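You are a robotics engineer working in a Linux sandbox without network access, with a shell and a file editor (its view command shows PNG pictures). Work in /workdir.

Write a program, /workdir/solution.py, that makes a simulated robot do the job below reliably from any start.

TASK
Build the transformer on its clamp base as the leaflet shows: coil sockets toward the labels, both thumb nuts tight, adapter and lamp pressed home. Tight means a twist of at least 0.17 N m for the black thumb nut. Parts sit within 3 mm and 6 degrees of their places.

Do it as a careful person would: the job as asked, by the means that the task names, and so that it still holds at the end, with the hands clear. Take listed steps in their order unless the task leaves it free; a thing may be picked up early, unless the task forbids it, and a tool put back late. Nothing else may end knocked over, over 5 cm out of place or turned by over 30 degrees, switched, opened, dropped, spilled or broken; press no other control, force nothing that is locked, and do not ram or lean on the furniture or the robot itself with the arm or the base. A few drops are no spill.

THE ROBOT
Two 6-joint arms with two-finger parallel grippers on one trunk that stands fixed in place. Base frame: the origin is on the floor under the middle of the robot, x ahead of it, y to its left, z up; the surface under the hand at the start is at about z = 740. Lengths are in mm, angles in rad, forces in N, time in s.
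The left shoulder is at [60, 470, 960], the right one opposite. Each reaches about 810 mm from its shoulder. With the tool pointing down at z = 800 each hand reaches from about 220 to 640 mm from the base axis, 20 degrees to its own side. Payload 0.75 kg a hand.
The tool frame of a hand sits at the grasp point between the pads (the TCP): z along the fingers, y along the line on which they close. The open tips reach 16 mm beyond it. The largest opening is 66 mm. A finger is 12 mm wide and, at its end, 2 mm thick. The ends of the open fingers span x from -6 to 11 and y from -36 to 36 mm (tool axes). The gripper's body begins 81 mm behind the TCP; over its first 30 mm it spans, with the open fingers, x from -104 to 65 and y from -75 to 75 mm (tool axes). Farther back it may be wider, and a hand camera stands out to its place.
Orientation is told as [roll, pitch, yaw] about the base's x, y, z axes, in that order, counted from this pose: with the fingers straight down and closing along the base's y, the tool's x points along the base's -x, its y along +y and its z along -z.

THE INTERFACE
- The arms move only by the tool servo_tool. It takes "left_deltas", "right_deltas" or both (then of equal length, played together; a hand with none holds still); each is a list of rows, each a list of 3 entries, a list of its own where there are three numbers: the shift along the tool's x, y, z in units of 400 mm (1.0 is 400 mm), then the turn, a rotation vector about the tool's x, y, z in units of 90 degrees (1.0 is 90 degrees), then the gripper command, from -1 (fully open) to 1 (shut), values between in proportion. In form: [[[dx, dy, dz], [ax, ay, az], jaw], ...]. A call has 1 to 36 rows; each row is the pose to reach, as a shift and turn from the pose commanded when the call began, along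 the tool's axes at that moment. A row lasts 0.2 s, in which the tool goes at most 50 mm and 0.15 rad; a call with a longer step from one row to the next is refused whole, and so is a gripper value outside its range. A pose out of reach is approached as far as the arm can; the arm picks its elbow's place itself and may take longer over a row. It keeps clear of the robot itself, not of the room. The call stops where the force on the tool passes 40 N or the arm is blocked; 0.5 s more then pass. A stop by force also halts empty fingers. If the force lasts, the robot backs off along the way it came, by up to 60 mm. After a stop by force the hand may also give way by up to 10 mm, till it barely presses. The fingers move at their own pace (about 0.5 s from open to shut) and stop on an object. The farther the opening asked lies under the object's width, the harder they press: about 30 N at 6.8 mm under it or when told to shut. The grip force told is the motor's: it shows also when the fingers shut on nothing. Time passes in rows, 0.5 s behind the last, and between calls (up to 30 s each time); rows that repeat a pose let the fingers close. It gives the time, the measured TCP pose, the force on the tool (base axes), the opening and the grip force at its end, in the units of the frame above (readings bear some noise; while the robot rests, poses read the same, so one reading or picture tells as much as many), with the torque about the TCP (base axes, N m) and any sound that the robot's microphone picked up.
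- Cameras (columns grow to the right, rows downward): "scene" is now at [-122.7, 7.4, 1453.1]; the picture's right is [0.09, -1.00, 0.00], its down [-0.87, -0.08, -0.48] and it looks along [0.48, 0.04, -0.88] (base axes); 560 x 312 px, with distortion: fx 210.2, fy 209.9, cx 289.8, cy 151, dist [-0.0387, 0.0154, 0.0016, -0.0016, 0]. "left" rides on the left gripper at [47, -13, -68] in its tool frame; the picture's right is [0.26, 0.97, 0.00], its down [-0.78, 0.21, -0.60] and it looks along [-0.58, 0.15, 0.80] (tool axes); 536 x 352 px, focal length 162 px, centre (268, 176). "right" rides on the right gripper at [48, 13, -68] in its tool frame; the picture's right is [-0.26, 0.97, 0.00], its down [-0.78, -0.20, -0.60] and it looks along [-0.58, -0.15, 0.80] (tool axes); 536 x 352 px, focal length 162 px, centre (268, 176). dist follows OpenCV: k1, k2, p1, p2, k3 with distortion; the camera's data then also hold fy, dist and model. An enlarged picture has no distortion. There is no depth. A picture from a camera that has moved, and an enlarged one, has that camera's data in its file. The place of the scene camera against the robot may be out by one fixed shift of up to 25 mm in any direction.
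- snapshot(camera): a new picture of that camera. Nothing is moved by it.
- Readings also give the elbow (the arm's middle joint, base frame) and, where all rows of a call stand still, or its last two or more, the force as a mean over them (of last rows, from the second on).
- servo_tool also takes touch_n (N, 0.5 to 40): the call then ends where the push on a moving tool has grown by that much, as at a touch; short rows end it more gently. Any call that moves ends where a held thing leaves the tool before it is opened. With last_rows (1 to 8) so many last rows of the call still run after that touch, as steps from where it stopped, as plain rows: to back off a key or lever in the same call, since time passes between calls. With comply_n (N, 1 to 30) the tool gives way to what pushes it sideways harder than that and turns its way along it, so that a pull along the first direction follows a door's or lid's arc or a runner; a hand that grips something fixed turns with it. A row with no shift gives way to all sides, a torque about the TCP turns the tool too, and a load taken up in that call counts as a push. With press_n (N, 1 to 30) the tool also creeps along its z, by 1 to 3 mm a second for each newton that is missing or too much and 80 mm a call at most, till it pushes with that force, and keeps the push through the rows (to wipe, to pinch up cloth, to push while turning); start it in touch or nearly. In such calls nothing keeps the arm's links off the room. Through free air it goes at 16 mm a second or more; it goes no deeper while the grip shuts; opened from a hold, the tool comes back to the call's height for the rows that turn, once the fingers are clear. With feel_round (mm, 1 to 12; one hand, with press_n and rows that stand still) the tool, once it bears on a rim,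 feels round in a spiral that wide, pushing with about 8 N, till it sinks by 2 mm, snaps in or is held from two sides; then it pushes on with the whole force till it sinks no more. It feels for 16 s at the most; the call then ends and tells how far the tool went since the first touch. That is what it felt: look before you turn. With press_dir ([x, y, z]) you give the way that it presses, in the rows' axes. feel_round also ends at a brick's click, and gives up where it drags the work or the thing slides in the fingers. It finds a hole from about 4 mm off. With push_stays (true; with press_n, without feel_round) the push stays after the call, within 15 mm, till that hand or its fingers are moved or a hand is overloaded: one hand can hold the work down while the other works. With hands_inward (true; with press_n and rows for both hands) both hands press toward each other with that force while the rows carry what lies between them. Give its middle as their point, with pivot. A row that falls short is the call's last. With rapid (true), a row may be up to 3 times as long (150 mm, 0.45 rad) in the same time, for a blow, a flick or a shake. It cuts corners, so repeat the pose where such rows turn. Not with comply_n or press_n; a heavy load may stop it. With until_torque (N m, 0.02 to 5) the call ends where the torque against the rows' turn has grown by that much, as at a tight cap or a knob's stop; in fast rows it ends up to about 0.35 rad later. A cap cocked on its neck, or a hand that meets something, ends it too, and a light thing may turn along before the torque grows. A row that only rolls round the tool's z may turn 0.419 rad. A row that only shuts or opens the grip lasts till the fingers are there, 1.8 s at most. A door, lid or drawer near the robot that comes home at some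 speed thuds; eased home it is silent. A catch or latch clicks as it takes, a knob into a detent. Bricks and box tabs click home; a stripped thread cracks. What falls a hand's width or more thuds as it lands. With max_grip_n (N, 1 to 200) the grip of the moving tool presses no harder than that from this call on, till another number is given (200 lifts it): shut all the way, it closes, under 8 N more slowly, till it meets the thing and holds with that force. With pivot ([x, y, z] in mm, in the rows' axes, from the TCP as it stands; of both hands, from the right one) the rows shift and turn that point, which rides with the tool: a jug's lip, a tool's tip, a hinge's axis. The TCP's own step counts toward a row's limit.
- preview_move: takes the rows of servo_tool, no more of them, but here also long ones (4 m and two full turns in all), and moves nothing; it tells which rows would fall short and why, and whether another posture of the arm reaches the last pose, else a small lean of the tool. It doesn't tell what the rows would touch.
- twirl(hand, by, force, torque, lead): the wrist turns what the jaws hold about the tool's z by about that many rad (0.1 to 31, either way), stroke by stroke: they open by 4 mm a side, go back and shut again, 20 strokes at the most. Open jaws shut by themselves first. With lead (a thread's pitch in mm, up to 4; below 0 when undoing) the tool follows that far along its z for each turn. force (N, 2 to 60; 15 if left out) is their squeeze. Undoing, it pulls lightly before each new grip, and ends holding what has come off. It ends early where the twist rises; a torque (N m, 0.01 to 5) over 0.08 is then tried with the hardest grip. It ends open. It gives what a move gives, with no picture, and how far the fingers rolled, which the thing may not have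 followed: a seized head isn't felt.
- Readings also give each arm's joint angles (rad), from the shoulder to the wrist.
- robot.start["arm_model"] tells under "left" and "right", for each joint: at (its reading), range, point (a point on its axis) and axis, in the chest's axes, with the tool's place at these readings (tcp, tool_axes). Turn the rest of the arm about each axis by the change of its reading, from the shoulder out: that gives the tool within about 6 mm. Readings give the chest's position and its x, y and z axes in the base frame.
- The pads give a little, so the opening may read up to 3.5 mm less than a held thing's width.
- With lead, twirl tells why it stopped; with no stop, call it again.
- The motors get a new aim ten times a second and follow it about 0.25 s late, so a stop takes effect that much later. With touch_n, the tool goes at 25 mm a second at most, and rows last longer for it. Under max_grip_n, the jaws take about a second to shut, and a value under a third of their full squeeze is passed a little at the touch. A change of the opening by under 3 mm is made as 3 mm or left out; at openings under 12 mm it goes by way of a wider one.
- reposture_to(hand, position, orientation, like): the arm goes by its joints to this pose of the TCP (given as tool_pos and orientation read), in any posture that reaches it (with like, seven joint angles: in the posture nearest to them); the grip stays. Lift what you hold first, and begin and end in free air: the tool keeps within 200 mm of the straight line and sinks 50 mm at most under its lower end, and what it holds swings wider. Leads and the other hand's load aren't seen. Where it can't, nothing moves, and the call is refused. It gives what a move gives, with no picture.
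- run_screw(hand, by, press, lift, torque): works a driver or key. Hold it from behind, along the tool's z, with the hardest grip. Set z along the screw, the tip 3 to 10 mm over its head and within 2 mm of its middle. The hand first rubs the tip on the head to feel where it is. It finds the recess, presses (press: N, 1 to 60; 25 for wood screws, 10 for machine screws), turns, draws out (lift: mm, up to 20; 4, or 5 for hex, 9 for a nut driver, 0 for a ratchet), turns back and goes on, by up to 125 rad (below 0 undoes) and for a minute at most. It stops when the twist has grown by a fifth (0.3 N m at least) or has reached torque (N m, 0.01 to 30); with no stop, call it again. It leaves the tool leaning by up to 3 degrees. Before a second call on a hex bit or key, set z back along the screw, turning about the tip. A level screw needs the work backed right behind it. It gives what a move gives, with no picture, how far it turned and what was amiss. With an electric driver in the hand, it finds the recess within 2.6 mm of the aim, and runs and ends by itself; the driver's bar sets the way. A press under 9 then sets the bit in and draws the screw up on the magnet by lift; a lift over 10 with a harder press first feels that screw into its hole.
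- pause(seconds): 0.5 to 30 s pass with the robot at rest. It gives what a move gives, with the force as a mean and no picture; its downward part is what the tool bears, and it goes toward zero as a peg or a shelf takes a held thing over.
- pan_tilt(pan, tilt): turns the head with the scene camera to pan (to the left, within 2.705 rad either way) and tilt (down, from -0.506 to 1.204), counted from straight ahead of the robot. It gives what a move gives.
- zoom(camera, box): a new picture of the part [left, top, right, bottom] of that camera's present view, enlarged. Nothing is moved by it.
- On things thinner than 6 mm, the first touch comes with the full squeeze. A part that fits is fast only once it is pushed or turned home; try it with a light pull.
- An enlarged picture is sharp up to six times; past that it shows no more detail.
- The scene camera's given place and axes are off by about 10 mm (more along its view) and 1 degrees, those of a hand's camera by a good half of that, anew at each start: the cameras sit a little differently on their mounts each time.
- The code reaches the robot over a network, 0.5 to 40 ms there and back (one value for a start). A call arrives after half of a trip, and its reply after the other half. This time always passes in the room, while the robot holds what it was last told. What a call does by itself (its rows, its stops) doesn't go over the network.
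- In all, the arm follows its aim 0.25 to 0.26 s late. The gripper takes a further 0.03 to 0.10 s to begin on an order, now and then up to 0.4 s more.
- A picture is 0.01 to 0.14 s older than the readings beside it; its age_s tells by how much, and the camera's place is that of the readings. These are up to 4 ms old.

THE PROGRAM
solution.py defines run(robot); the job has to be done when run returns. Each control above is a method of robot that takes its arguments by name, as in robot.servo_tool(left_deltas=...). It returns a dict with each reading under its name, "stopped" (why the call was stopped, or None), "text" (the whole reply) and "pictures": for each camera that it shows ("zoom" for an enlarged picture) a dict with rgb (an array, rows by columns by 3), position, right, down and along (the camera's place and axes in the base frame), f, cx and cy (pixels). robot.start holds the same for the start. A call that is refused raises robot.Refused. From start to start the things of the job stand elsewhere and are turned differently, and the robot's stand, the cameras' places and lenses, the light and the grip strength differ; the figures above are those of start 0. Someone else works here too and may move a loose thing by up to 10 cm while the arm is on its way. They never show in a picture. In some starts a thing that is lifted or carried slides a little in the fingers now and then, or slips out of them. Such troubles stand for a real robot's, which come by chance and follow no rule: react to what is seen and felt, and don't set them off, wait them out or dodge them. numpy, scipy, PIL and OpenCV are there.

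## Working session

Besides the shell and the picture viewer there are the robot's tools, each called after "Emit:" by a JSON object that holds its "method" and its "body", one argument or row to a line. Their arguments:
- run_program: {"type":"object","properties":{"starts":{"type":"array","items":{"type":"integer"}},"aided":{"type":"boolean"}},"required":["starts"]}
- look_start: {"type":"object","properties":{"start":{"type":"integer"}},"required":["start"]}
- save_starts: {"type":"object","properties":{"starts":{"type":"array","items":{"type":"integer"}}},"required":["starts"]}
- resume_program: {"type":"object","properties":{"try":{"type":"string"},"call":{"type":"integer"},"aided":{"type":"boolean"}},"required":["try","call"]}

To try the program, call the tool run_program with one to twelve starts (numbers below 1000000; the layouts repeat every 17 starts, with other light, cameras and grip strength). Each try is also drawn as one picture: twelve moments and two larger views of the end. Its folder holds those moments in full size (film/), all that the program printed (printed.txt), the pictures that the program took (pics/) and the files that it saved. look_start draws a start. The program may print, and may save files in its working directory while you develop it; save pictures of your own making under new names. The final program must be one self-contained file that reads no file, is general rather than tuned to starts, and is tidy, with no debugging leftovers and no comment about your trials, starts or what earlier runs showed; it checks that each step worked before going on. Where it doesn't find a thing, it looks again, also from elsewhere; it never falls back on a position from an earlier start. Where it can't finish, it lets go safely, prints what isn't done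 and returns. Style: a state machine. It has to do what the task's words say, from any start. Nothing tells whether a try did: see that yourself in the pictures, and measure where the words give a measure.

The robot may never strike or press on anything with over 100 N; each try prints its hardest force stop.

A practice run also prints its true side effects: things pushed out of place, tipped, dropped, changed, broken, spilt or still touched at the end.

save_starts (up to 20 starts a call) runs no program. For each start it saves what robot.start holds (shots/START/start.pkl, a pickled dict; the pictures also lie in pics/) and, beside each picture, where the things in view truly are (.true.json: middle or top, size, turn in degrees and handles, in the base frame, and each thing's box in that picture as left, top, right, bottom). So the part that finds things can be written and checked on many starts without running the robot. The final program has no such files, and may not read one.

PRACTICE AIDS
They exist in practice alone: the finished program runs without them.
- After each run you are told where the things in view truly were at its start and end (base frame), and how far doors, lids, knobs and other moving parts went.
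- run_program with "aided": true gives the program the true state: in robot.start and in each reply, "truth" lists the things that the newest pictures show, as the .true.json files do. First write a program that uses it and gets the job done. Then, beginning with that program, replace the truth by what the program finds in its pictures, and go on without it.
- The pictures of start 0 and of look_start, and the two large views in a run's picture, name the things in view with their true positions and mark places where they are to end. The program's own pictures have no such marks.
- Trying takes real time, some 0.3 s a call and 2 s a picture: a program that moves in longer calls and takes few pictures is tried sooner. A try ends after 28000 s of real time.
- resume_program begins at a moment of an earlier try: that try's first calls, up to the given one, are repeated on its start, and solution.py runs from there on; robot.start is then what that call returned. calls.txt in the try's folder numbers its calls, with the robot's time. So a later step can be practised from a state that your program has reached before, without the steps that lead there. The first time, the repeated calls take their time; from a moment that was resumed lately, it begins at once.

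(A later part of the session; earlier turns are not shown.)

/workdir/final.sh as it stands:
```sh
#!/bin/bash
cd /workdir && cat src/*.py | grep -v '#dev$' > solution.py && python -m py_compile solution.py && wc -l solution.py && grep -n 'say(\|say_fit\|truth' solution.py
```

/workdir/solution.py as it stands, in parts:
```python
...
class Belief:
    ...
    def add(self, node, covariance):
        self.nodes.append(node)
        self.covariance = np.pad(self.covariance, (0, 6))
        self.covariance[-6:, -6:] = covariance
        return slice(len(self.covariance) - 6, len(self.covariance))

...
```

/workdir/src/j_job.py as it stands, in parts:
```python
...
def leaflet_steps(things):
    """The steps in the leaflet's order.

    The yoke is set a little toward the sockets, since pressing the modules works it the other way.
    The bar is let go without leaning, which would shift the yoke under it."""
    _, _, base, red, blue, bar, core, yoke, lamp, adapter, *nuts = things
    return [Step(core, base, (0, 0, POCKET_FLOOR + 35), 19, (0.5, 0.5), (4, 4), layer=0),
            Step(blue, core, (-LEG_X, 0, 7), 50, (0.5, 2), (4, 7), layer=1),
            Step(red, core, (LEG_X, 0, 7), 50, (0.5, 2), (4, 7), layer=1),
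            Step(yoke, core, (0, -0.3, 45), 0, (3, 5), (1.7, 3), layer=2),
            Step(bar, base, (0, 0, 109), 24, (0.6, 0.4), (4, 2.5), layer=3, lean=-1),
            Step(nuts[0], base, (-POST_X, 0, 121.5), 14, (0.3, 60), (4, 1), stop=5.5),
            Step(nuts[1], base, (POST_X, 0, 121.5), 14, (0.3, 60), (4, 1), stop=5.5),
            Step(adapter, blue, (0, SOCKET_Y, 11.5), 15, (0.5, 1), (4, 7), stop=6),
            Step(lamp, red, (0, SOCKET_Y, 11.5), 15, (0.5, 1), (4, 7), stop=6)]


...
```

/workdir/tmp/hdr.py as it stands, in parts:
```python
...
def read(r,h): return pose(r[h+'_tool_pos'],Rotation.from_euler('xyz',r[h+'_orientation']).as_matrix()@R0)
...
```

```bash
cd /workdir && grep -v "  fit " runs/066_start241/trace.txt | awk -F'[][ ]' '$2>=325 && $2<=385' | cut -c1-150; grep -v "  fit " runs/066_start231/trace.txt | awk -F'[][ ]' '$2>=285 && $2<=325' | cut -c1-150; sed -n '/def grasp/,/def set_down/p' src/j_job.py | tail -72
```

```text
[326 376s]   off seat [-0.7 -0.6 16.2 -0.2 -0.2  0.2] F [9.3, 11.1, -3.6] T[-1.  0. 17.] y0 t178
[329 379s]   off seat [-0.  -0.3  2.6  0.1  0.3  0.2] F [0.6, 2.1, 3.7] T[0. 0. 4.] y0 t178
[329 379s] == release (847)
[332 382s]   released [-0.1 -0.4 -0.8 -0.2 -0.3  0.4] T[0. 0. 0.] y0 t180
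[332 382s] == check (853)
[335 389s]   check yoke 0.8 [0.2 0.7 0.8 0.2 0.1 0. ] bar 0.78 [ 0.3 -0.1 -1.   0.8  0.   0.6] T[0. 0. 0.] y0 t180
[335 389s] == choose (863)
[335 389s] thumb nut right at [ 271.7 -159.1  747.5    0.    -0.    22.1] grasp [   2.3   -1.3   11.9 -161.1   43.2   43.2] rest False
[335 389s] == approach (863)
[339 397s]    locate right thumb nut False 1.68 [ 270.2 -158.2  747.5    0.1    0.1   25.4] 0.65
[339 397s] == grasp (878)
[343 401s]   off [ -9.1  -0.3 -16.9  -0.1  -0.2  -0.1]
[345 402s]   off [ -8.3  -0.3 -14.3   0.    0.    0.1]
[347 404s]   off [-0.3 -0.7  0.   0.6 -0.1  0.4]
[348 405s]   width 23.0 24.4 27.1
[350 407s]   in hand [ 1.   0.6 -0.9  0.6  0.5 -0.1]
[350 407s] == carry (898)
[350 407s] == align (898)
[353 413s]   off seat [ 0.8 -0.6 29.9 -0.  -0.4 -0. ] F [1.7, 2.4, 4.5] T[ 3. -2. 32.] y-13 t1
[356 415s]   off seat [-0.  -0.2 23.7  0.2 -0.1 -0. ] F [1.8, 2.6, 4.5] T[ 2. -2. 26.] y-13 t1
[359 416s]   off seat [-0.2  0.1 18.5  0.2 -0.1 -0. ] F [0.5, 1.3, 3.9] T[ 2. -1. 20.] y-13 t1
[362 418s]   off seat [ 0.4  0.  14.9 -0.1  0.2  0. ] F [-0.6, -0.3, 3.5] T[ 2. -1. 16.] y-13 t1
[362 418s] == insert (930)
[365 420s]   off seat [-0.6  1.2 12.1  0.2  0.5 -0. ] F [5.9, 6.5, 9.8] T[ 2.  0. 14.] y-10 t0
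[368 422s]   off seat [ 0.6  0.5 20.4  0.  -0.  -0. ] F [2.1, 1.5, -5.6] T[ 2. -1. 24.] y-10 t1
[371 423s]   off seat [-0.7 -0.3 17.2  0.2  0.   0. ] F [2.9, 1.4, 4.8] T[ 1. -2. 20.] y-10 t1
[374 425s]   off seat [-2.3 -0.7 12.6  0.3  0.5  0. ] F [3.8, 4.8, 9.8] T[-1. -2. 14.] y-10 t1
[377 427s]   off seat [ 0.   0.9 18.2  0.1  0.2  0. ] F [-0.1, 0.6, -6.4] T[ 2.  0. 20.] y-10 t1
[380 429s]   off seat [ 0.1  1.4 14.9 -0.1 -0.1 -0. ] F [-13.0, -15.9, -1.4] T[ 2.  0. 16.] y-10 t1
[383 431s]   off seat [-0.8  2.1 12.4  0.2  0.1  0. ] F [-0.4, -0.7, 6.6] T[ 1.  1. 14.] y-10 t1
[286 325s]   check yoke 0.75 [-0.4  0.7  0.5  0.2 -0.2  0.1] bar 0.73 [-0.9 -0.2 -0.8  1.6 -0.1 -0.5] T[-1.  0.  0.] y0 t0
[286 325s] == choose (728)
[286 325s] thumb nut left at [367.8 -59.8 756.5   0.   -0.   -0.4] grasp [ -0.6   1.1  12.2  79.9 138.4 -15.9] rest False
[286 325s] == approach (729)
[290 330s]    locate left thumb nut False 1.8 [369.7 -60.3 756.4  -0.1  -0.   -6.7] 0.75
[290 330s] == choose (738)
[290 330s] thumb nut left at [369.9 -60.2 756.5  -0.1  -0.   -9.5] grasp [  0.   -0.   12.3  83.3 144.3 -11. ] rest False
[290 330s] == approach (738)
[293 334s] == grasp (744)
[297 336s]   off [ -3.5   1.  -17.5  -0.1   0.3  -0.7]
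[299 338s]   off [ -3.1  -1.2 -14.9  -0.1   0.2  -0.6]
[301 339s]   off [-0.5  0.4 -0.8 -0.1  0.  -0.6]
[302 341s]   width 22.4 24.4 28.9
[304 342s]   in hand [-1.2 -0.3 -1.8  0.2  0.4 -0. ]
[304 342s] == carry (762)
[304 342s] == align (762)
[308 350s]   off seat [ 0.7  0.4 30.9  0.   0.2 -0. ] F [2.7, -3.3, 4.5] T[ 3.  1. 32.] y-64 t1
[311 352s]   off seat [ 0.  -0.5 22.9 -0.1  0.3 -0. ] F [2.7, -3.0, 4.0] T[ 2.  0. 24.] y-64 t1
[314 353s]   off seat [-0.3  0.1 17.7 -0.2  0.   0. ] F [4.8, -4.5, 3.0] T[ 1.  1. 18.] y-64 t2
[317 354s]   off seat [-0.4  0.4 16.6 -0.2  0.1  0. ] F [13.6, -9.5, -0.7] T[ 1.  1. 18.] y-64 t2
[317 354s] == insert (797)
[320 357s]   off seat [ 0.4  0.1 12.2  0.1  0.5 -0. ] F [9.1, -6.8, 15.1] T[ 2.  1. 14.] y-65 t1
[323 358s]   off seat [ 0.4 -1.  18.  -0.2  0.5 -0. ] F [-1.1, 0.2, -7.8] T[ 2.  0. 20.] y-65 t1
        squared = ramp(arm.opening + 1.5, transfer.span, transfer.width) if transfer.span > transfer.width + 2 else 1
        centre = apply(held, transfer.point)
        settled = pose(centre * (1, 0, 1), turn(squared * skew)) @ pose(-centre) @ held
        part.put(arm.tool, settled, spread(0, norm(skew) / DEG / 3))
        arm.load, part.seen_closely = part, True
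        part.doubt(sliding(part.local, 1.8, 4))
        if plugged:
            part.flip(self.step.twin())
            return self.press
        bench.rise(arm)
        self.see_load()
        say('  in hand', dq(change_between(transfer.grasp, inv(part.local))))  #dev
        return self.carry

    def holds_part(self):
        return self.arm.load is not None and self.arm.opening > self.transfer.width - 4.5

    def see_load(self, around=None):
        """Measures how the part sits in the fingers, and in the same picture the assembly around a thing."""
        bench, part = self.bench, self.part
        if not self.holds_part():
            raise Setback("it has slipped from the fingers")
        part.doubt(sliding(part.local, 0.6, 0.8))
        if around:
            seen = bench.measure_assembly(self.camera, [part, around], [part])
        else:
            seen = {part: bench.measure(self.camera, [part])[0]}
        if seen[part] is not None and seen[part] < 0.4 and not bench.find_load(self.arm):
            raise Setback("it has slid in the fingers")
        return seen

    def has_slid(self, held):
        """Whether the part sits so differently from the pose held that the way must be planned anew."""
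        slid = change_between(held, self.part.local)
        return norm(slid[:3]) > 5 or norm(slid[3:]) > 6 * DEG

    def holds_firmly(self):
        """Whether the pads still cover enough of a part that is to be turned or pressed."""
        off = apply(self.part.local, self.transfer.point) - apply(inv(self.transfer.grasp), self.transfer.point)
        return not self.step.stop or (abs(off[0]) < 4.5 and off[2] < 4.5)

    # Putting down

    def carry(self):
        """Decides where the part can go with the grasp that the hand truly has."""
        arm, part, step, transfer = self.arm, self.part, self.step, self.transfer
        space = Space(self.bench.others())

        def costs_at(places, lift):
            tools = np.array(places) @ inv(part.local)
            return posture_costs(space, arm, tools, arm.weight, transfer.span + RELEASE_PLAY, lift, lenient=True)

        if transfer.to_seat and self.mishaps < 2 and self.holds_firmly():
            goals = np.array([step.goal @ pose(rotation=twin) for twin in part.kind.twins])
            costs = costs_at(goals, step.depth + 14) + step.awkwardness(goals @ inv(part.local))
            if np.isfinite(costs.min()):
                twin = part.kind.twins[costs.argmin()]
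                part.flip(twin.T)
                transfer.grasp, transfer.point = pose(rotation=twin) @ transfer.grasp, twin @ transfer.point
                return self.align
        usual, *unusual = (nearest_twin(part.kind, R, TOOL_DOWN @ part.local[:3, :3]) for R in part.kind.rests)
        toppling = [rot_x(angle * DEG) for angle in (50, 130, 230, 310) if part.kind is BAR]  # it then falls flat
        planned = [] if transfer.rest is None else [transfer.rest]
        spares = (resting_places(space, part.kind, turns) for turns in ([usual], toppling, unusual) if turns)
        for places in filter(None, itertools.chain([planned], spares)):
            costs = costs_at(places, 30) + clumsiness(np.array(places) @ inv(part.local))
            if np.isfinite(costs.min()):
                transfer.to_seat, transfer.rest = False, places[costs.argmin()]
                return self.set_down
        return self.abandon

    def set_down(self):
```

```bash
cd /workdir && sed -i 's/Step(yoke, core, (0, -0.3, 45)/Step(yoke, core, (0, -0.6, 45)/' src/j_job.py && ./final.sh; grep -n -i "trial\|layout\|earlier\|debug\|todo\|practice\|open(\|pickle\|\.save\|imwrite\|print(" solution.py | cut -c1-150; sed -n 1,40p solution.py; python - <<'E'
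import ast,re
src=open('/workdir/solution.py').read(); t=ast.parse(src)
names=set()
for n in ast.walk(t):
    if isinstance(n,(ast.FunctionDef,ast.ClassDef)): names.add(n.name)
    if isinstance(n,ast.Assign):
        for g in n.targets:
            for m in ast.walk(g):
                if isinstance(m,ast.Name): names.add(m.id)
                if isinstance(m,ast.Attribute): names.add(m.attr)
    if isinstance(n,(ast.Import,ast.ImportFrom)):
        for a in n.names: names.add((a.asname or a.name).split('.')[0])
print('used once:',[n for n in sorted(names) if len(re.findall(r'\b'+n+r'\b',src))<2])
E
```

```text
2751 solution.py
2204:        print(f"{self.part.name}: {trouble}")
2741:        print("Not done: " + ", ".join(undone) if undone else "The transformer is built.")
"""Builds the transformer on its clamp base as the leaflet shows.

The parts are found by fitting models of their edges to the cameras' pictures. One Kalman filter holds the poses
of the arms, the cameras and the parts, so that each picture also corrects the arms' own errors. A planner picks
the hand and the grasp, and sets a part down on the way if no single grasp can bring it to its seat.

The class Job at the end is the state machine. For each step of the leaflet it goes through

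    search, check, choose -> approach, grasp, carry -> align, insert or land, press -> release -> check

with run_down and tighten for a nut, and it ends with settle, finish and report. A state that fails raises a
Setback, which leads to recover and a fresh look.

Lengths are in mm, angles in rad and forces in N unless said otherwise.
"""

import contextlib
import dataclasses
import functools
import itertools

import cv2
import numpy as np
from scipy.optimize import linprog
from scipy.spatial import ConvexHull
from scipy.spatial.transform import Rotation

DEG = np.pi / 180
UP = np.array([0.0, 0.0, 1.0])


# ---------------------------------------------------------------------------
# Poses: 4 x 4 matrices in mm. A small change of a pose is a 6-vector
# (shift, rotation vector) along the pose's own axes.
# ---------------------------------------------------------------------------

def pose(position=(0, 0, 0), rotation=None):
    T = np.eye(4)
    T[:3, 3] = position
    if rotation is not None:
used once: ['__len__']
```

```bash
cd /workdir && cp -r src keep/src_067; cp solution.py keep/solution_067.py; md5sum solution.py
```

```text
44737da9a3bab53269d754cd278da6fb  solution.py
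```

Emit:
{"method": "run_program", "body": {
  "starts": [242,243,244,245,246,247,248,249,250,251,252,253]
}}

```text
start 242: the program ran to its end; ended at 962 s after 811 calls; force stops 0; side effects: none; picture: runs/067_start242/film.png
truly, at the start (base frame, mm): horseshoe core middle [617.0, 148.0, 750.0], turned 93.0 degrees; iron yoke middle [412.0, 285.0, 759.0], turned -108.0 degrees; clamp bar middle [522.0, 265.0, 764.0], turned -90.0 degrees; blue coil middle [432.0, -180.0, 771.0], turned -90.0 degrees; red coil middle [432.0, -95.0, 771.0], turned -90.0 degrees; black thumb nut middle [636.0, -120.0, 747.0], turned -30.0 degrees; black thumb nut middle [345.0, -170.0, 756.0], turned 90.0 degrees; coax adapter middle [461.0, -257.0, 753.0], turned -151.0 degrees; white lamp module middle [608.0, -199.0, 748.0], turned 150.0 degrees; clamp base middle [445.0, 70.0, 813.0], turned -90.0 degrees; transformer kit board middle [435.0, 70.0, 754.0], turned -90.0 degrees
truly, at the end (base frame, mm): horseshoe core middle [445.0, 70.0, 798.0], turned 90.0 degrees; iron yoke middle [446.0, 69.0, 843.0], turned -90.0 degrees; clamp bar middle [445.0, 69.0, 858.0], turned 90.0 degrees; blue coil middle [432.0, 105.0, 805.0], turned -90.0 degrees; red coil middle [432.0, 34.0, 805.0], turned -90.0 degrees; black thumb nut middle [445.0, 152.0, 871.0], turned 37.0 degrees; black thumb nut middle [444.0, -12.0, 871.0], turned -73.0 degrees; coax adapter middle [408.0, 106.0, 815.0], turned 90.0 degrees; white lamp module middle [408.0, 34.0, 817.0], turned 90.0 degrees; orange resistor module middle [528.0, 598.0, 767.0], turned -90.0 degrees; brown resistor module middle [529.0, 643.0, 767.0], turned -90.0 degrees; link module middle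 [579.0, 598.0, 767.0], turned -90.0 degrees; transistor module middle [529.0, 688.0, 767.0], turned -90.0 degrees; link module middle [580.0, 643.0, 767.0], turned -90.0 degrees
The transformer is built.

start 243: the program ran to its end; ended at 904 s after 817 calls; force stops 0; side effects: none; picture: runs/067_start243/film.png
truly, at the start (base frame, mm): horseshoe core middle [400.0, 315.0, 784.0], turned -90.0 degrees; iron yoke middle [275.0, 347.0, 759.0], turned 105.0 degrees; clamp bar middle [472.0, 315.0, 764.0], turned -90.0 degrees; blue coil middle [383.0, -130.0, 771.0], turned -90.0 degrees; red coil middle [383.0, -45.0, 771.0], turned -90.0 degrees; black thumb nut middle [504.0, -50.0, 756.0], turned 75.0 degrees; black thumb nut middle [295.0, -120.0, 756.0], turned 90.0 degrees; coax adapter middle [398.0, -233.0, 748.0], turned 82.0 degrees; white lamp module middle [450.0, -51.0, 757.0], turned -47.0 degrees; clamp base middle [395.0, 120.0, 813.0], turned -90.0 degrees; transformer kit board middle [385.0, 120.0, 754.0], turned -90.0 degrees; transformer leaflet middle [659.0, 282.0, 873.0], turned -84.0 degrees
truly, at the end (base frame, mm): horseshoe core middle [390.0, 122.0, 798.0], turned -91.0 degrees; iron yoke middle [390.0, 123.0, 843.0], turned 89.0 degrees; clamp bar middle [389.0, 122.0, 858.0], turned -91.0 degrees; blue coil middle [378.0, 158.0, 805.0], turned -91.0 degrees; red coil middle [377.0, 87.0, 805.0], turned -90.0 degrees; black thumb nut middle [391.0, 204.0, 871.0], turned 76.0 degrees; black thumb nut middle [389.0, 40.0, 871.0], turned -160.0 degrees; coax adapter middle [354.0, 158.0, 815.0], turned 89.0 degrees; white lamp module middle [353.0, 86.0, 817.0], turned 90.0 degrees; orange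 resistor module middle [478.0, 648.0, 767.0], turned -90.0 degrees; brown resistor module middle [478.0, 693.0, 767.0], turned -90.0 degrees; link module middle [529.0, 648.0, 767.0], turned -90.0 degrees; link module middle [529.0, 693.0, 767.0], turned -90.0 degrees; transistor module middle [478.0, 738.0, 767.0], turned -90.0 degrees; transistor module middle [580.0, 648.0, 767.0], turned -90.0 degrees
lamp: it does not go down
The transformer is built.

start 244: the program ran to its end; ended at 970 s after 885 calls; force stops 0; side effects: none; picture: runs/067_start244/film.png
truly, at the start (base frame, mm): horseshoe core middle [431.0, 292.0, 784.0], turned 91.0 degrees; iron yoke middle [326.0, 249.0, 759.0], turned 22.0 degrees; clamp bar middle [522.0, 265.0, 764.0], turned -90.0 degrees; blue coil middle [432.0, -180.0, 771.0], turned -90.0 degrees; red coil middle [480.0, -94.0, 771.0], turned 178.0 degrees; black thumb nut middle [298.0, -296.0, 747.0], turned 159.0 degrees; black thumb nut middle [335.0, -213.0, 756.0], turned 73.0 degrees; coax adapter middle [509.0, -234.0, 757.0], turned 88.0 degrees; white lamp module middle [593.0, -123.0, 748.0], turned -164.0 degrees; clamp base middle [445.0, 70.0, 813.0], turned -90.0 degrees; transformer kit board middle [435.0, 70.0, 754.0], turned -90.0 degrees
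truly, at the end (base frame, mm): horseshoe core middle [444.0, 71.0, 798.0], turned -90.0 degrees; iron yoke middle [445.0, 70.0, 843.0], turned 90.0 degrees; clamp bar middle [444.0, 70.0, 858.0], turned 90.0 degrees; blue coil middle [432.0, 106.0, 805.0], turned -90.0 degrees; red coil middle [432.0, 36.0, 805.0], turned -90.0 degrees; black thumb nut middle [445.0, -11.0, 871.0], turned 20.0 degrees; black thumb nut middle [444.0, 153.0, 871.0], turned -75.0 degrees; coax adapter middle [408.0, 107.0, 815.0], turned 90.0 degrees; white lamp module middle [408.0, 36.0, 817.0], turned 90.0 degrees; orange resistor module middle [528.0, 598.0, 767.0], turned -90.0 degrees; brown resistor module middle [529.0, 643.0, 767.0], turned -90.0 degrees; link module middle [579.0, 598.0, 767.0], turned -90.0 degrees; transistor module middle [529.0, 688.0, 767.0], turned -90.0 degrees; link module middle [580.0, 643.0, 767.0], turned -90.0 degrees
adapter: it does not go down
The transformer is built.

start 245: the program ran to its end; ended at 981 s after 852 calls; force stops 0; side effects: none; picture: runs/067_start245/film.png
truly, at the start (base frame, mm): horseshoe core middle [324.0, 245.0, 784.0], turned -14.0 degrees; iron yoke middle [273.0, 64.0, 750.0], turned 95.0 degrees; clamp bar middle [522.0, 265.0, 764.0], turned -90.0 degrees; blue coil middle [442.0, -156.0, 771.0], turned 86.0 degrees; red coil middle [433.0, -95.0, 771.0], turned -90.0 degrees; black thumb nut middle [569.0, -143.0, 756.0], turned 105.0 degrees; black thumb nut middle [345.0, -170.0, 756.0], turned 90.0 degrees; coax adapter middle [475.0, -287.0, 748.0], turned 170.0 degrees; white lamp module middle [602.0, -246.0, 748.0], turned 177.0 degrees; clamp base middle [445.0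, 70.0, 813.0], turned -90.0 degrees; transformer kit board middle [435.0, 70.0, 754.0], turned -90.0 degrees
truly, at the end (base frame, mm): horseshoe core middle [442.0, 71.0, 798.0], turned -89.0 degrees; iron yoke middle [443.0, 71.0, 843.0], turned -89.0 degrees; clamp bar middle [443.0, 71.0, 858.0], turned -89.0 degrees; blue coil middle [429.0, 107.0, 805.0], turned -90.0 degrees; red coil middle [430.0, 35.0, 805.0], turned -89.0 degrees; black thumb nut middle [441.0, 153.0, 871.0], turned -163.0 degrees; black thumb nut middle [444.0, -10.0, 871.0], turned -58.0 degrees; coax adapter middle [405.0, 107.0, 815.0], turned 90.0 degrees; white lamp module middle [406.0, 35.0, 817.0], turned 91.0 degrees; orange resistor module middle [528.0, 598.0, 767.0], turned -90.0 degrees; brown resistor module middle [528.0, 643.0, 767.0], turned -90.0 degrees; link module middle [579.0, 598.0, 767.0], turned -90.0 degrees; transistor module middle [528.0, 688.0, 767.0], turned -90.0 degrees; link module middle [579.0, 643.0, 767.0], turned -90.0 degrees
The transformer is built.

start 246: the program ran to its end; ended at 1012 s after 864 calls; force stops 0; side effects: none; picture: runs/067_start246/film.png
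truly, at the start (base frame, mm): horseshoe core middle [452.0, 256.0, 784.0], turned 8.0 degrees; iron yoke middle [301.0, 202.0, 759.0], turned -106.0 degrees; clamp bar middle [522.0, 265.0, 764.0], turned -90.0 degrees; blue coil middle [412.0, -173.0, 771.0], turned 105.0 degrees; red coil middle [432.0, -95.0, 771.0], turned -90.0 degrees; black thumb nut middle [567.0, -92.0, 756.0], turned -164.0 degrees; black thumb nut middle [345.0, -170.0, 756.0], turned 90.0 degrees; coax adapter middle [461.0, -276.0, 748.0], turned -95.0 degrees; white lamp module middle [578.0, 51.0, 755.0], turned 2.0 degrees; clamp base middle [445.0, 70.0, 813.0], turned -90.0 degrees; transformer kit board middle [435.0, 70.0, 754.0], turned -90.0 degrees
truly, at the end (base frame, mm): horseshoe core middle [443.0, 72.0, 798.0], turned 91.0 degrees; iron yoke middle [442.0, 72.0, 843.0], turned 91.0 degrees; clamp bar middle [443.0, 72.0, 858.0], turned -89.0 degrees; blue coil middle [429.0, 108.0, 805.0], turned -91.0 degrees; red coil middle [431.0, 38.0, 805.0], turned -90.0 degrees; black thumb nut middle [441.0, 154.0, 871.0], turned -139.0 degrees; black thumb nut middle [444.0, -10.0, 871.0], turned -52.0 degrees; coax adapter middle [405.0, 108.0, 815.0], turned 89.0 degrees; white lamp module middle [406.0, 38.0, 817.0], turned 90.0 degrees; orange resistor module middle [528.0, 598.0, 767.0], turned -90.0 degrees; brown resistor module middle [529.0, 643.0, 767.0], turned -90.0 degrees; link module middle [579.0, 598.0, 767.0], turned -90.0 degrees; transistor module middle [529.0, 688.0, 767.0], turned -90.0 degrees; link module middle [580.0, 643.0, 767.0], turned -90.0 degrees
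The transformer is built.

start 247: the program ran to its end; ended at 984 s after 862 calls; force stops 0; side effects: none; picture: runs/067_start247/film.png
truly, at the start (base frame, mm): horseshoe core middle [450.0, 265.0, 784.0], turned -90.0 degrees; iron yoke middle [333.0, 288.0, 759.0], turned -32.0 degrees; clamp bar middle [522.0, 265.0, 764.0], turned -90.0 degrees; blue coil middle [432.0, -180.0, 771.0], turned -90.0 degrees; red coil middle [608.0, -130.0, 767.0], turned -79.0 degrees; black thumb nut middle [507.0, -92.0, 756.0], turned 82.0 degrees; black thumb nut middle [345.0, -170.0, 756.0], turned 90.0 degrees; coax adapter middle [533.0, -255.0, 751.0], turned -178.0 degrees; white lamp module middle [301.0, -214.0, 757.0], turned -65.0 degrees; clamp base middle [445.0, 70.0, 813.0], turned -90.0 degrees; transformer kit board middle [435.0, 70.0, 754.0], turned -90.0 degrees
truly, at the end (base frame, mm): horseshoe core middle [444.0, 70.0, 798.0], turned -90.0 degrees; iron yoke middle [445.0, 70.0, 843.0], turned -90.0 degrees; clamp bar middle [445.0, 70.0, 858.0], turned 90.0 degrees; blue coil middle [432.0, 106.0, 805.0], turned -91.0 degrees; red coil middle [432.0, 34.0, 805.0], turned -90.0 degrees; black thumb nut middle [444.0, 152.0, 871.0], turned 80.0 degrees; black thumb nut middle [444.0, -12.0, 871.0], turned 69.0 degrees; coax adapter middle [407.0, 106.0, 815.0], turned 89.0 degrees; white lamp module middle [407.0, 34.0, 817.0], turned 90.0 degrees; orange resistor module middle [528.0, 598.0, 767.0], turned -90.0 degrees; brown resistor module middle [529.0, 643.0, 767.0], turned -90.0 degrees; link module middle [579.0, 598.0, 767.0], turned -90.0 degrees; transistor module middle [529.0, 688.0, 767.0],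 turned -90.0 degrees; link module middle [580.0, 643.0, 767.0], turned -90.0 degrees
The transformer is built.

start 248: the program ran to its end; ended at 985 s after 870 calls; force stops 0; side effects: none; picture: runs/067_start248/film.png
truly, at the start (base frame, mm): horseshoe core middle [634.0, 253.0, 775.0], turned 89.0 degrees; iron yoke middle [490.0, 316.0, 759.0], turned 33.0 degrees; clamp bar middle [572.0, 315.0, 764.0], turned -90.0 degrees; blue coil middle [476.0, -127.0, 771.0], turned 2.0 degrees; red coil middle [482.0, -45.0, 771.0], turned -90.0 degrees; black thumb nut middle [365.0, -62.0, 756.0], turned 45.0 degrees; black thumb nut middle [407.0, -110.0, 756.0], turned -18.0 degrees; coax adapter middle [490.0, -188.0, 757.0], turned 165.0 degrees; white lamp module middle [633.0, -94.0, 754.0], turned -20.0 degrees; clamp base middle [495.0, 120.0, 813.0], turned -90.0 degrees; transformer kit board middle [485.0, 120.0, 754.0], turned -90.0 degrees; transformer leaflet middle [783.0, 199.0, 873.0], turned -84.0 degrees
truly, at the end (base frame, mm): horseshoe core middle [493.0, 121.0, 798.0], turned 89.0 degrees; iron yoke middle [494.0, 121.0, 843.0], turned -91.0 degrees; clamp bar middle [493.0, 120.0, 858.0], turned -91.0 degrees; blue coil middle [480.0, 157.0, 805.0], turned -91.0 degrees; red coil middle [479.0, 87.0, 805.0], turned -91.0 degrees; black thumb nut middle [494.0, 203.0, 871.0], turned -66.0 degrees; black thumb nut middle [492.0, 39.0, 871.0], turned 52.0 degrees; coax adapter middle [456.0, 158.0, 815.0], turned 89.0 degrees; white lamp module middle [455.0, 88.0, 817.0], turned 89.0 degrees; orange resistor module middle [578.0, 648.0, 767.0], turned -90.0 degrees
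The transformer is built.

start 249: the program ran to its end; ended at 898 s after 818 calls; force stops 0; side effects: none; picture: runs/067_start249/film.png
truly, at the start (base frame, mm): horseshoe core middle [566.0, 278.0, 784.0], turned 85.0 degrees; iron yoke middle [303.0, 257.0, 759.0], turned 114.0 degrees; clamp bar middle [522.0, 265.0, 764.0], turned -90.0 degrees; blue coil middle [433.0, -180.0, 771.0], turned -90.0 degrees; red coil middle [592.0, -209.0, 767.0], turned -9.0 degrees; black thumb nut middle [301.0, -154.0, 756.0], turned 17.0 degrees; black thumb nut middle [345.0, -170.0, 756.0], turned 90.0 degrees; coax adapter middle [503.0, -276.0, 748.0], turned -116.0 degrees; white lamp module middle [568.0, 136.0, 757.0], turned -77.0 degrees; clamp base middle [445.0, 70.0, 813.0], turned -90.0 degrees; transformer kit board middle [435.0, 70.0, 754.0], turned -90.0 degrees; transformer leaflet middle [723.0, 116.0, 873.0], turned -90.0 degrees
truly, at the end (base frame, mm): horseshoe core middle [443.0, 71.0, 798.0], turned 90.0 degrees; iron yoke middle [443.0, 71.0, 843.0], turned -90.0 degrees; clamp bar middle [443.0, 70.0, 858.0], turned 90.0 degrees; blue coil middle [430.0, 106.0, 805.0], turned -90.0 degrees; red coil middle [431.0, 36.0, 805.0], turned -90.0 degrees; black thumb nut middle [444.0, -11.0, 871.0], turned 51.0 degrees; black thumb nut middle [443.0, 153.0, 871.0], turned -20.0 degrees; coax adapter middle [406.0, 107.0, 815.0], turned 90.0 degrees; white lamp module middle [407.0, 36.0, 817.0], turned 90.0 degrees; orange resistor module middle [528.0, 598.0, 767.0], turned -90.0 degrees; brown resistor module middle [528.0, 643.0, 767.0], turned -90.0 degrees; link module middle [579.0, 598.0, 767.0],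 turned -90.0 degrees; transistor module middle [528.0, 688.0, 767.0], turned -90.0 degrees
The transformer is built.

start 250: the program ran to its end; ended at 1345 s after 1261 calls; force stops 0; side effects: none; picture: runs/067_start250/film.png
truly, at the start (base frame, mm): horseshoe core middle [471.0, 265.0, 784.0], turned -94.0 degrees; iron yoke middle [375.0, 265.0, 759.0], turned -90.0 degrees; clamp bar middle [522.0, 265.0, 764.0], turned -90.0 degrees; blue coil middle [433.0, -180.0, 771.0], turned -90.0 degrees; red coil middle [474.0, -95.0, 771.0], turned -91.0 degrees; black thumb nut middle [632.0, -120.0, 747.0], turned -166.0 degrees; black thumb nut middle [345.0, -170.0, 756.0], turned 90.0 degrees; coax adapter middle [382.0, -263.0, 748.0], turned -110.0 degrees; white lamp module middle [592.0, -173.0, 748.0], turned 177.0 degrees; clamp base middle [445.0, 70.0, 813.0], turned -90.0 degrees; transformer kit board middle [435.0, 70.0, 754.0], turned -90.0 degrees; transformer leaflet middle [721.0, 128.0, 873.0], turned -93.0 degrees
truly, at the end (base frame, mm): horseshoe core middle [444.0, 70.0, 798.0], turned -90.0 degrees; iron yoke middle [444.0, 70.0, 843.0], turned 90.0 degrees; clamp bar middle [444.0, 70.0, 858.0], turned -90.0 degrees; blue coil middle [431.0, 106.0, 805.0], turned -90.0 degrees; red coil middle [432.0, 34.0, 805.0], turned -89.0 degrees; black thumb nut middle [443.0, 153.0, 871.0], turned -23.0 degrees; black thumb nut middle [444.0, -11.0, 871.0], turned -126.0 degrees; coax adapter middle [407.0, 106.0, 815.0], turned 90.0 degrees; white lamp module middle [407.0, 33.0, 817.0], turned 91.0 degrees; orange resistor module middle [528.0, 598.0, 767.0], turned -90.0 degrees; brown resistor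 module middle [529.0, 643.0, 767.0], turned -90.0 degrees; link module middle [579.0, 598.0, 767.0], turned -90.0 degrees; transistor module middle [529.0, 688.0, 767.0], turned -90.0 degrees; link module middle [580.0, 643.0, 767.0], turned -90.0 degrees
blue coil: the right arm was stopped: stopped in row 6 (right hand): the held thing left the tool; the commanded pose is now the measured one
bar: the left arm was stopped: stopped in row 4 (left hand): the held thing left the tool; the commanded pose is now the measured one
bar: the left arm was stopped: stopped in row 8 (left hand): the held thing left the tool; the commanded pose is now the measured one
bar: the right arm was stopped: stopped in row 7 (right hand): the held thing left the tool; the commanded pose is now the measured one
thumb nut: it does not go down
The transformer is built.

start 251: the program ran to its end; ended at 954 s after 816 calls; force stops 0; side effects: none; picture: runs/067_start251/film.png
truly, at the start (base frame, mm): horseshoe core middle [450.0, 265.0, 784.0], turned -90.0 degrees; iron yoke middle [314.0, 242.0, 759.0], turned 110.0 degrees; clamp bar middle [522.0, 265.0, 764.0], turned -90.0 degrees; blue coil middle [417.0, -158.0, 771.0], turned 5.0 degrees; red coil middle [541.0, -272.0, 767.0], turned 150.0 degrees; black thumb nut middle [626.0, -100.0, 747.0], turned -115.0 degrees; black thumb nut middle [345.0, -170.0, 756.0], turned 90.0 degrees; coax adapter middle [389.0, -257.0, 750.0], turned -173.0 degrees; white lamp module middle [489.0, -115.0, 757.0], turned 109.0 degrees; clamp base middle [445.0, 70.0, 813.0], turned -90.0 degrees; transformer kit board middle [435.0, 70.0, 754.0], turned -90.0 degrees
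truly, at the end (base frame, mm): horseshoe core middle [444.0, 70.0, 798.0], turned 90.0 degrees; iron yoke middle [444.0, 69.0, 843.0], turned -90.0 degrees; clamp bar middle [445.0, 70.0, 858.0], turned 90.0 degrees; blue coil middle [432.0, 106.0, 805.0], turned -91.0 degrees; red coil middle [432.0, 34.0, 805.0], turned -90.0 degrees; black thumb nut middle [444.0, 152.0, 871.0], turned -83.0 degrees; black thumb nut middle [445.0, -12.0, 871.0], turned -136.0 degrees; coax adapter middle [407.0, 106.0, 815.0], turned 89.0 degrees; white lamp module middle [407.0, 34.0, 817.0], turned 90.0 degrees; orange resistor module middle [528.0, 598.0, 767.0], turned -90.0 degrees; brown resistor module middle [529.0, 643.0, 767.0], turned -90.0 degrees; link module middle [579.0, 598.0, 767.0], turned -90.0 degrees; transistor module middle [529.0, 688.0, 767.0], turned -90.0 degrees
thumb nut: it is not where it was
The transformer is built.

start 252: the program ran to its end; ended at 836 s after 758 calls; force stops 0; side effects: none; picture: runs/067_start252/film.png
truly, at the start (base frame, mm): horseshoe core middle [305.0, 121.0, 784.0], turned -93.0 degrees; iron yoke middle [598.0, 86.0, 750.0], turned -94.0 degrees; clamp bar middle [522.0, 165.0, 764.0], turned -90.0 degrees; blue coil middle [433.0, -280.0, 771.0], turned -90.0 degrees; red coil middle [590.0, -309.0, 768.0], turned 56.0 degrees; black thumb nut middle [304.0, -27.0, 756.0], turned -131.0 degrees; black thumb nut middle [345.0, -270.0, 756.0], turned 90.0 degrees; coax adapter middle [475.0, -353.0, 754.0], turned 137.0 degrees; white lamp module middle [289.0, -279.0, 754.0], turned 126.0 degrees; clamp base middle [445.0, -30.0, 813.0], turned -90.0 degrees; transformer kit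 board middle [435.0, -30.0, 754.0], turned -90.0 degrees
truly, at the end (base frame, mm): horseshoe core middle [443.0, -30.0, 798.0], turned -91.0 degrees; iron yoke middle [443.0, -30.0, 843.0], turned 89.0 degrees; clamp bar middle [444.0, -30.0, 858.0], turned -91.0 degrees; blue coil middle [431.0, 4.0, 805.0], turned -91.0 degrees; red coil middle [430.0, -66.0, 805.0], turned -90.0 degrees; black thumb nut middle [444.0, 52.0, 871.0], turned -51.0 degrees; black thumb nut middle [442.0, -112.0, 871.0], turned 123.0 degrees; coax adapter middle [406.0, 4.0, 815.0], turned 89.0 degrees; white lamp module middle [405.0, -66.0, 817.0], turned 90.0 degrees; orange resistor module middle [528.0, 498.0, 767.0], turned -90.0 degrees; brown resistor module middle [528.0, 543.0, 767.0], turned -90.0 degrees; transistor module middle [528.0, 588.0, 767.0], turned -90.0 degrees; link module middle [579.0, 498.0, 767.0], turned -90.0 degrees; link module middle [579.0, 543.0, 767.0], turned -90.0 degrees; orange resistor module middle [579.0, 588.0, 767.0], turned -90.0 degrees
The transformer is built.

start 253: the program ran to its end; ended at 978 s after 901 calls; force stops 0; side effects: none; picture: runs/067_start253/film.png
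truly, at the start (base frame, mm): horseshoe core middle [620.0, 308.0, 750.0], turned 87.0 degrees; iron yoke middle [397.0, 285.0, 759.0], turned -73.0 degrees; clamp bar middle [522.0, 265.0, 764.0], turned -90.0 degrees; blue coil middle [411.0, -174.0, 771.0], turned -98.0 degrees; red coil middle [362.0, -91.0, 771.0], turned -82.0 degrees; black thumb nut middle [302.0, 156.0, 756.0], turned 57.0 degrees; black thumb nut middle [332.0, -260.0, 747.0], turned 123.0 degrees; coax adapter middle [431.0, -250.0, 754.0], turned -14.0 degrees; white lamp module middle [600.0, -170.0, 748.0], turned -3.0 degrees; clamp base middle [445.0, 70.0, 813.0], turned -90.0 degrees; transformer kit board middle [435.0, 70.0, 754.0], turned -90.0 degrees
truly, at the end (base frame, mm): horseshoe core middle [444.0, 71.0, 798.0], turned 91.0 degrees; iron yoke middle [443.0, 71.0, 843.0], turned -89.0 degrees; clamp bar middle [443.0, 70.0, 858.0], turned -90.0 degrees; blue coil middle [431.0, 106.0, 805.0], turned -89.0 degrees; red coil middle [432.0, 35.0, 805.0], turned -89.0 degrees; black thumb nut middle [443.0, 153.0, 871.0], turned 144.0 degrees; black thumb nut middle [444.0, -11.0, 871.0], turned 158.0 degrees; coax adapter middle [406.0, 106.0, 815.0], turned 91.0 degrees; white lamp module middle [408.0, 34.0, 817.0], turned 91.0 degrees; orange resistor module middle [528.0, 598.0, 767.0], turned -90.0 degrees; brown resistor module middle [528.0, 643.0, 767.0], turned -90.0 degrees; link module middle [579.0, 598.0, 767.0], turned -90.0 degrees; transistor module middle [528.0, 688.0, 767.0], turned -90.0 degrees; link module middle [579.0, 643.0, 767.0], turned -90.0 degrees
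lamp: it does not go down
The transformer is built.
```

```bash
cd /workdir && md5sum solution.py keep/solution_067.py runs/067_start253/solution.py && ls runs | tail -3 && cat runs/067_start250/printed.txt | cut -c1-140 && grep -o -i "thud[a-z]*\|crack[a-z]*" runs/067_start*/calls.txt | sort | uniq -c; head -3 runs/067_start250/calls.txt | cut -c1-200
```

```text
44737da9a3bab53269d754cd278da6fb  solution.py
44737da9a3bab53269d754cd278da6fb  keep/solution_067.py
44737da9a3bab53269d754cd278da6fb  runs/067_start253/solution.py
067_start251
067_start252
067_start253
blue coil: the right arm was stopped: stopped in row 6 (right hand): the held thing left the tool; the commanded pose is now the measured on
bar: the left arm was stopped: stopped in row 4 (left hand): the held thing left the tool; the commanded pose is now the measured one
bar: the left arm was stopped: stopped in row 8 (left hand): the held thing left the tool; the commanded pose is now the measured one
bar: the right arm was stopped: stopped in row 7 (right hand): the held thing left the tool; the commanded pose is now the measured one
thumb nut: it does not go down
The transformer is built.
1 0.8 s reposture_to
2 1.5 s reposture_to
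3 4.8 s servo_tool
```

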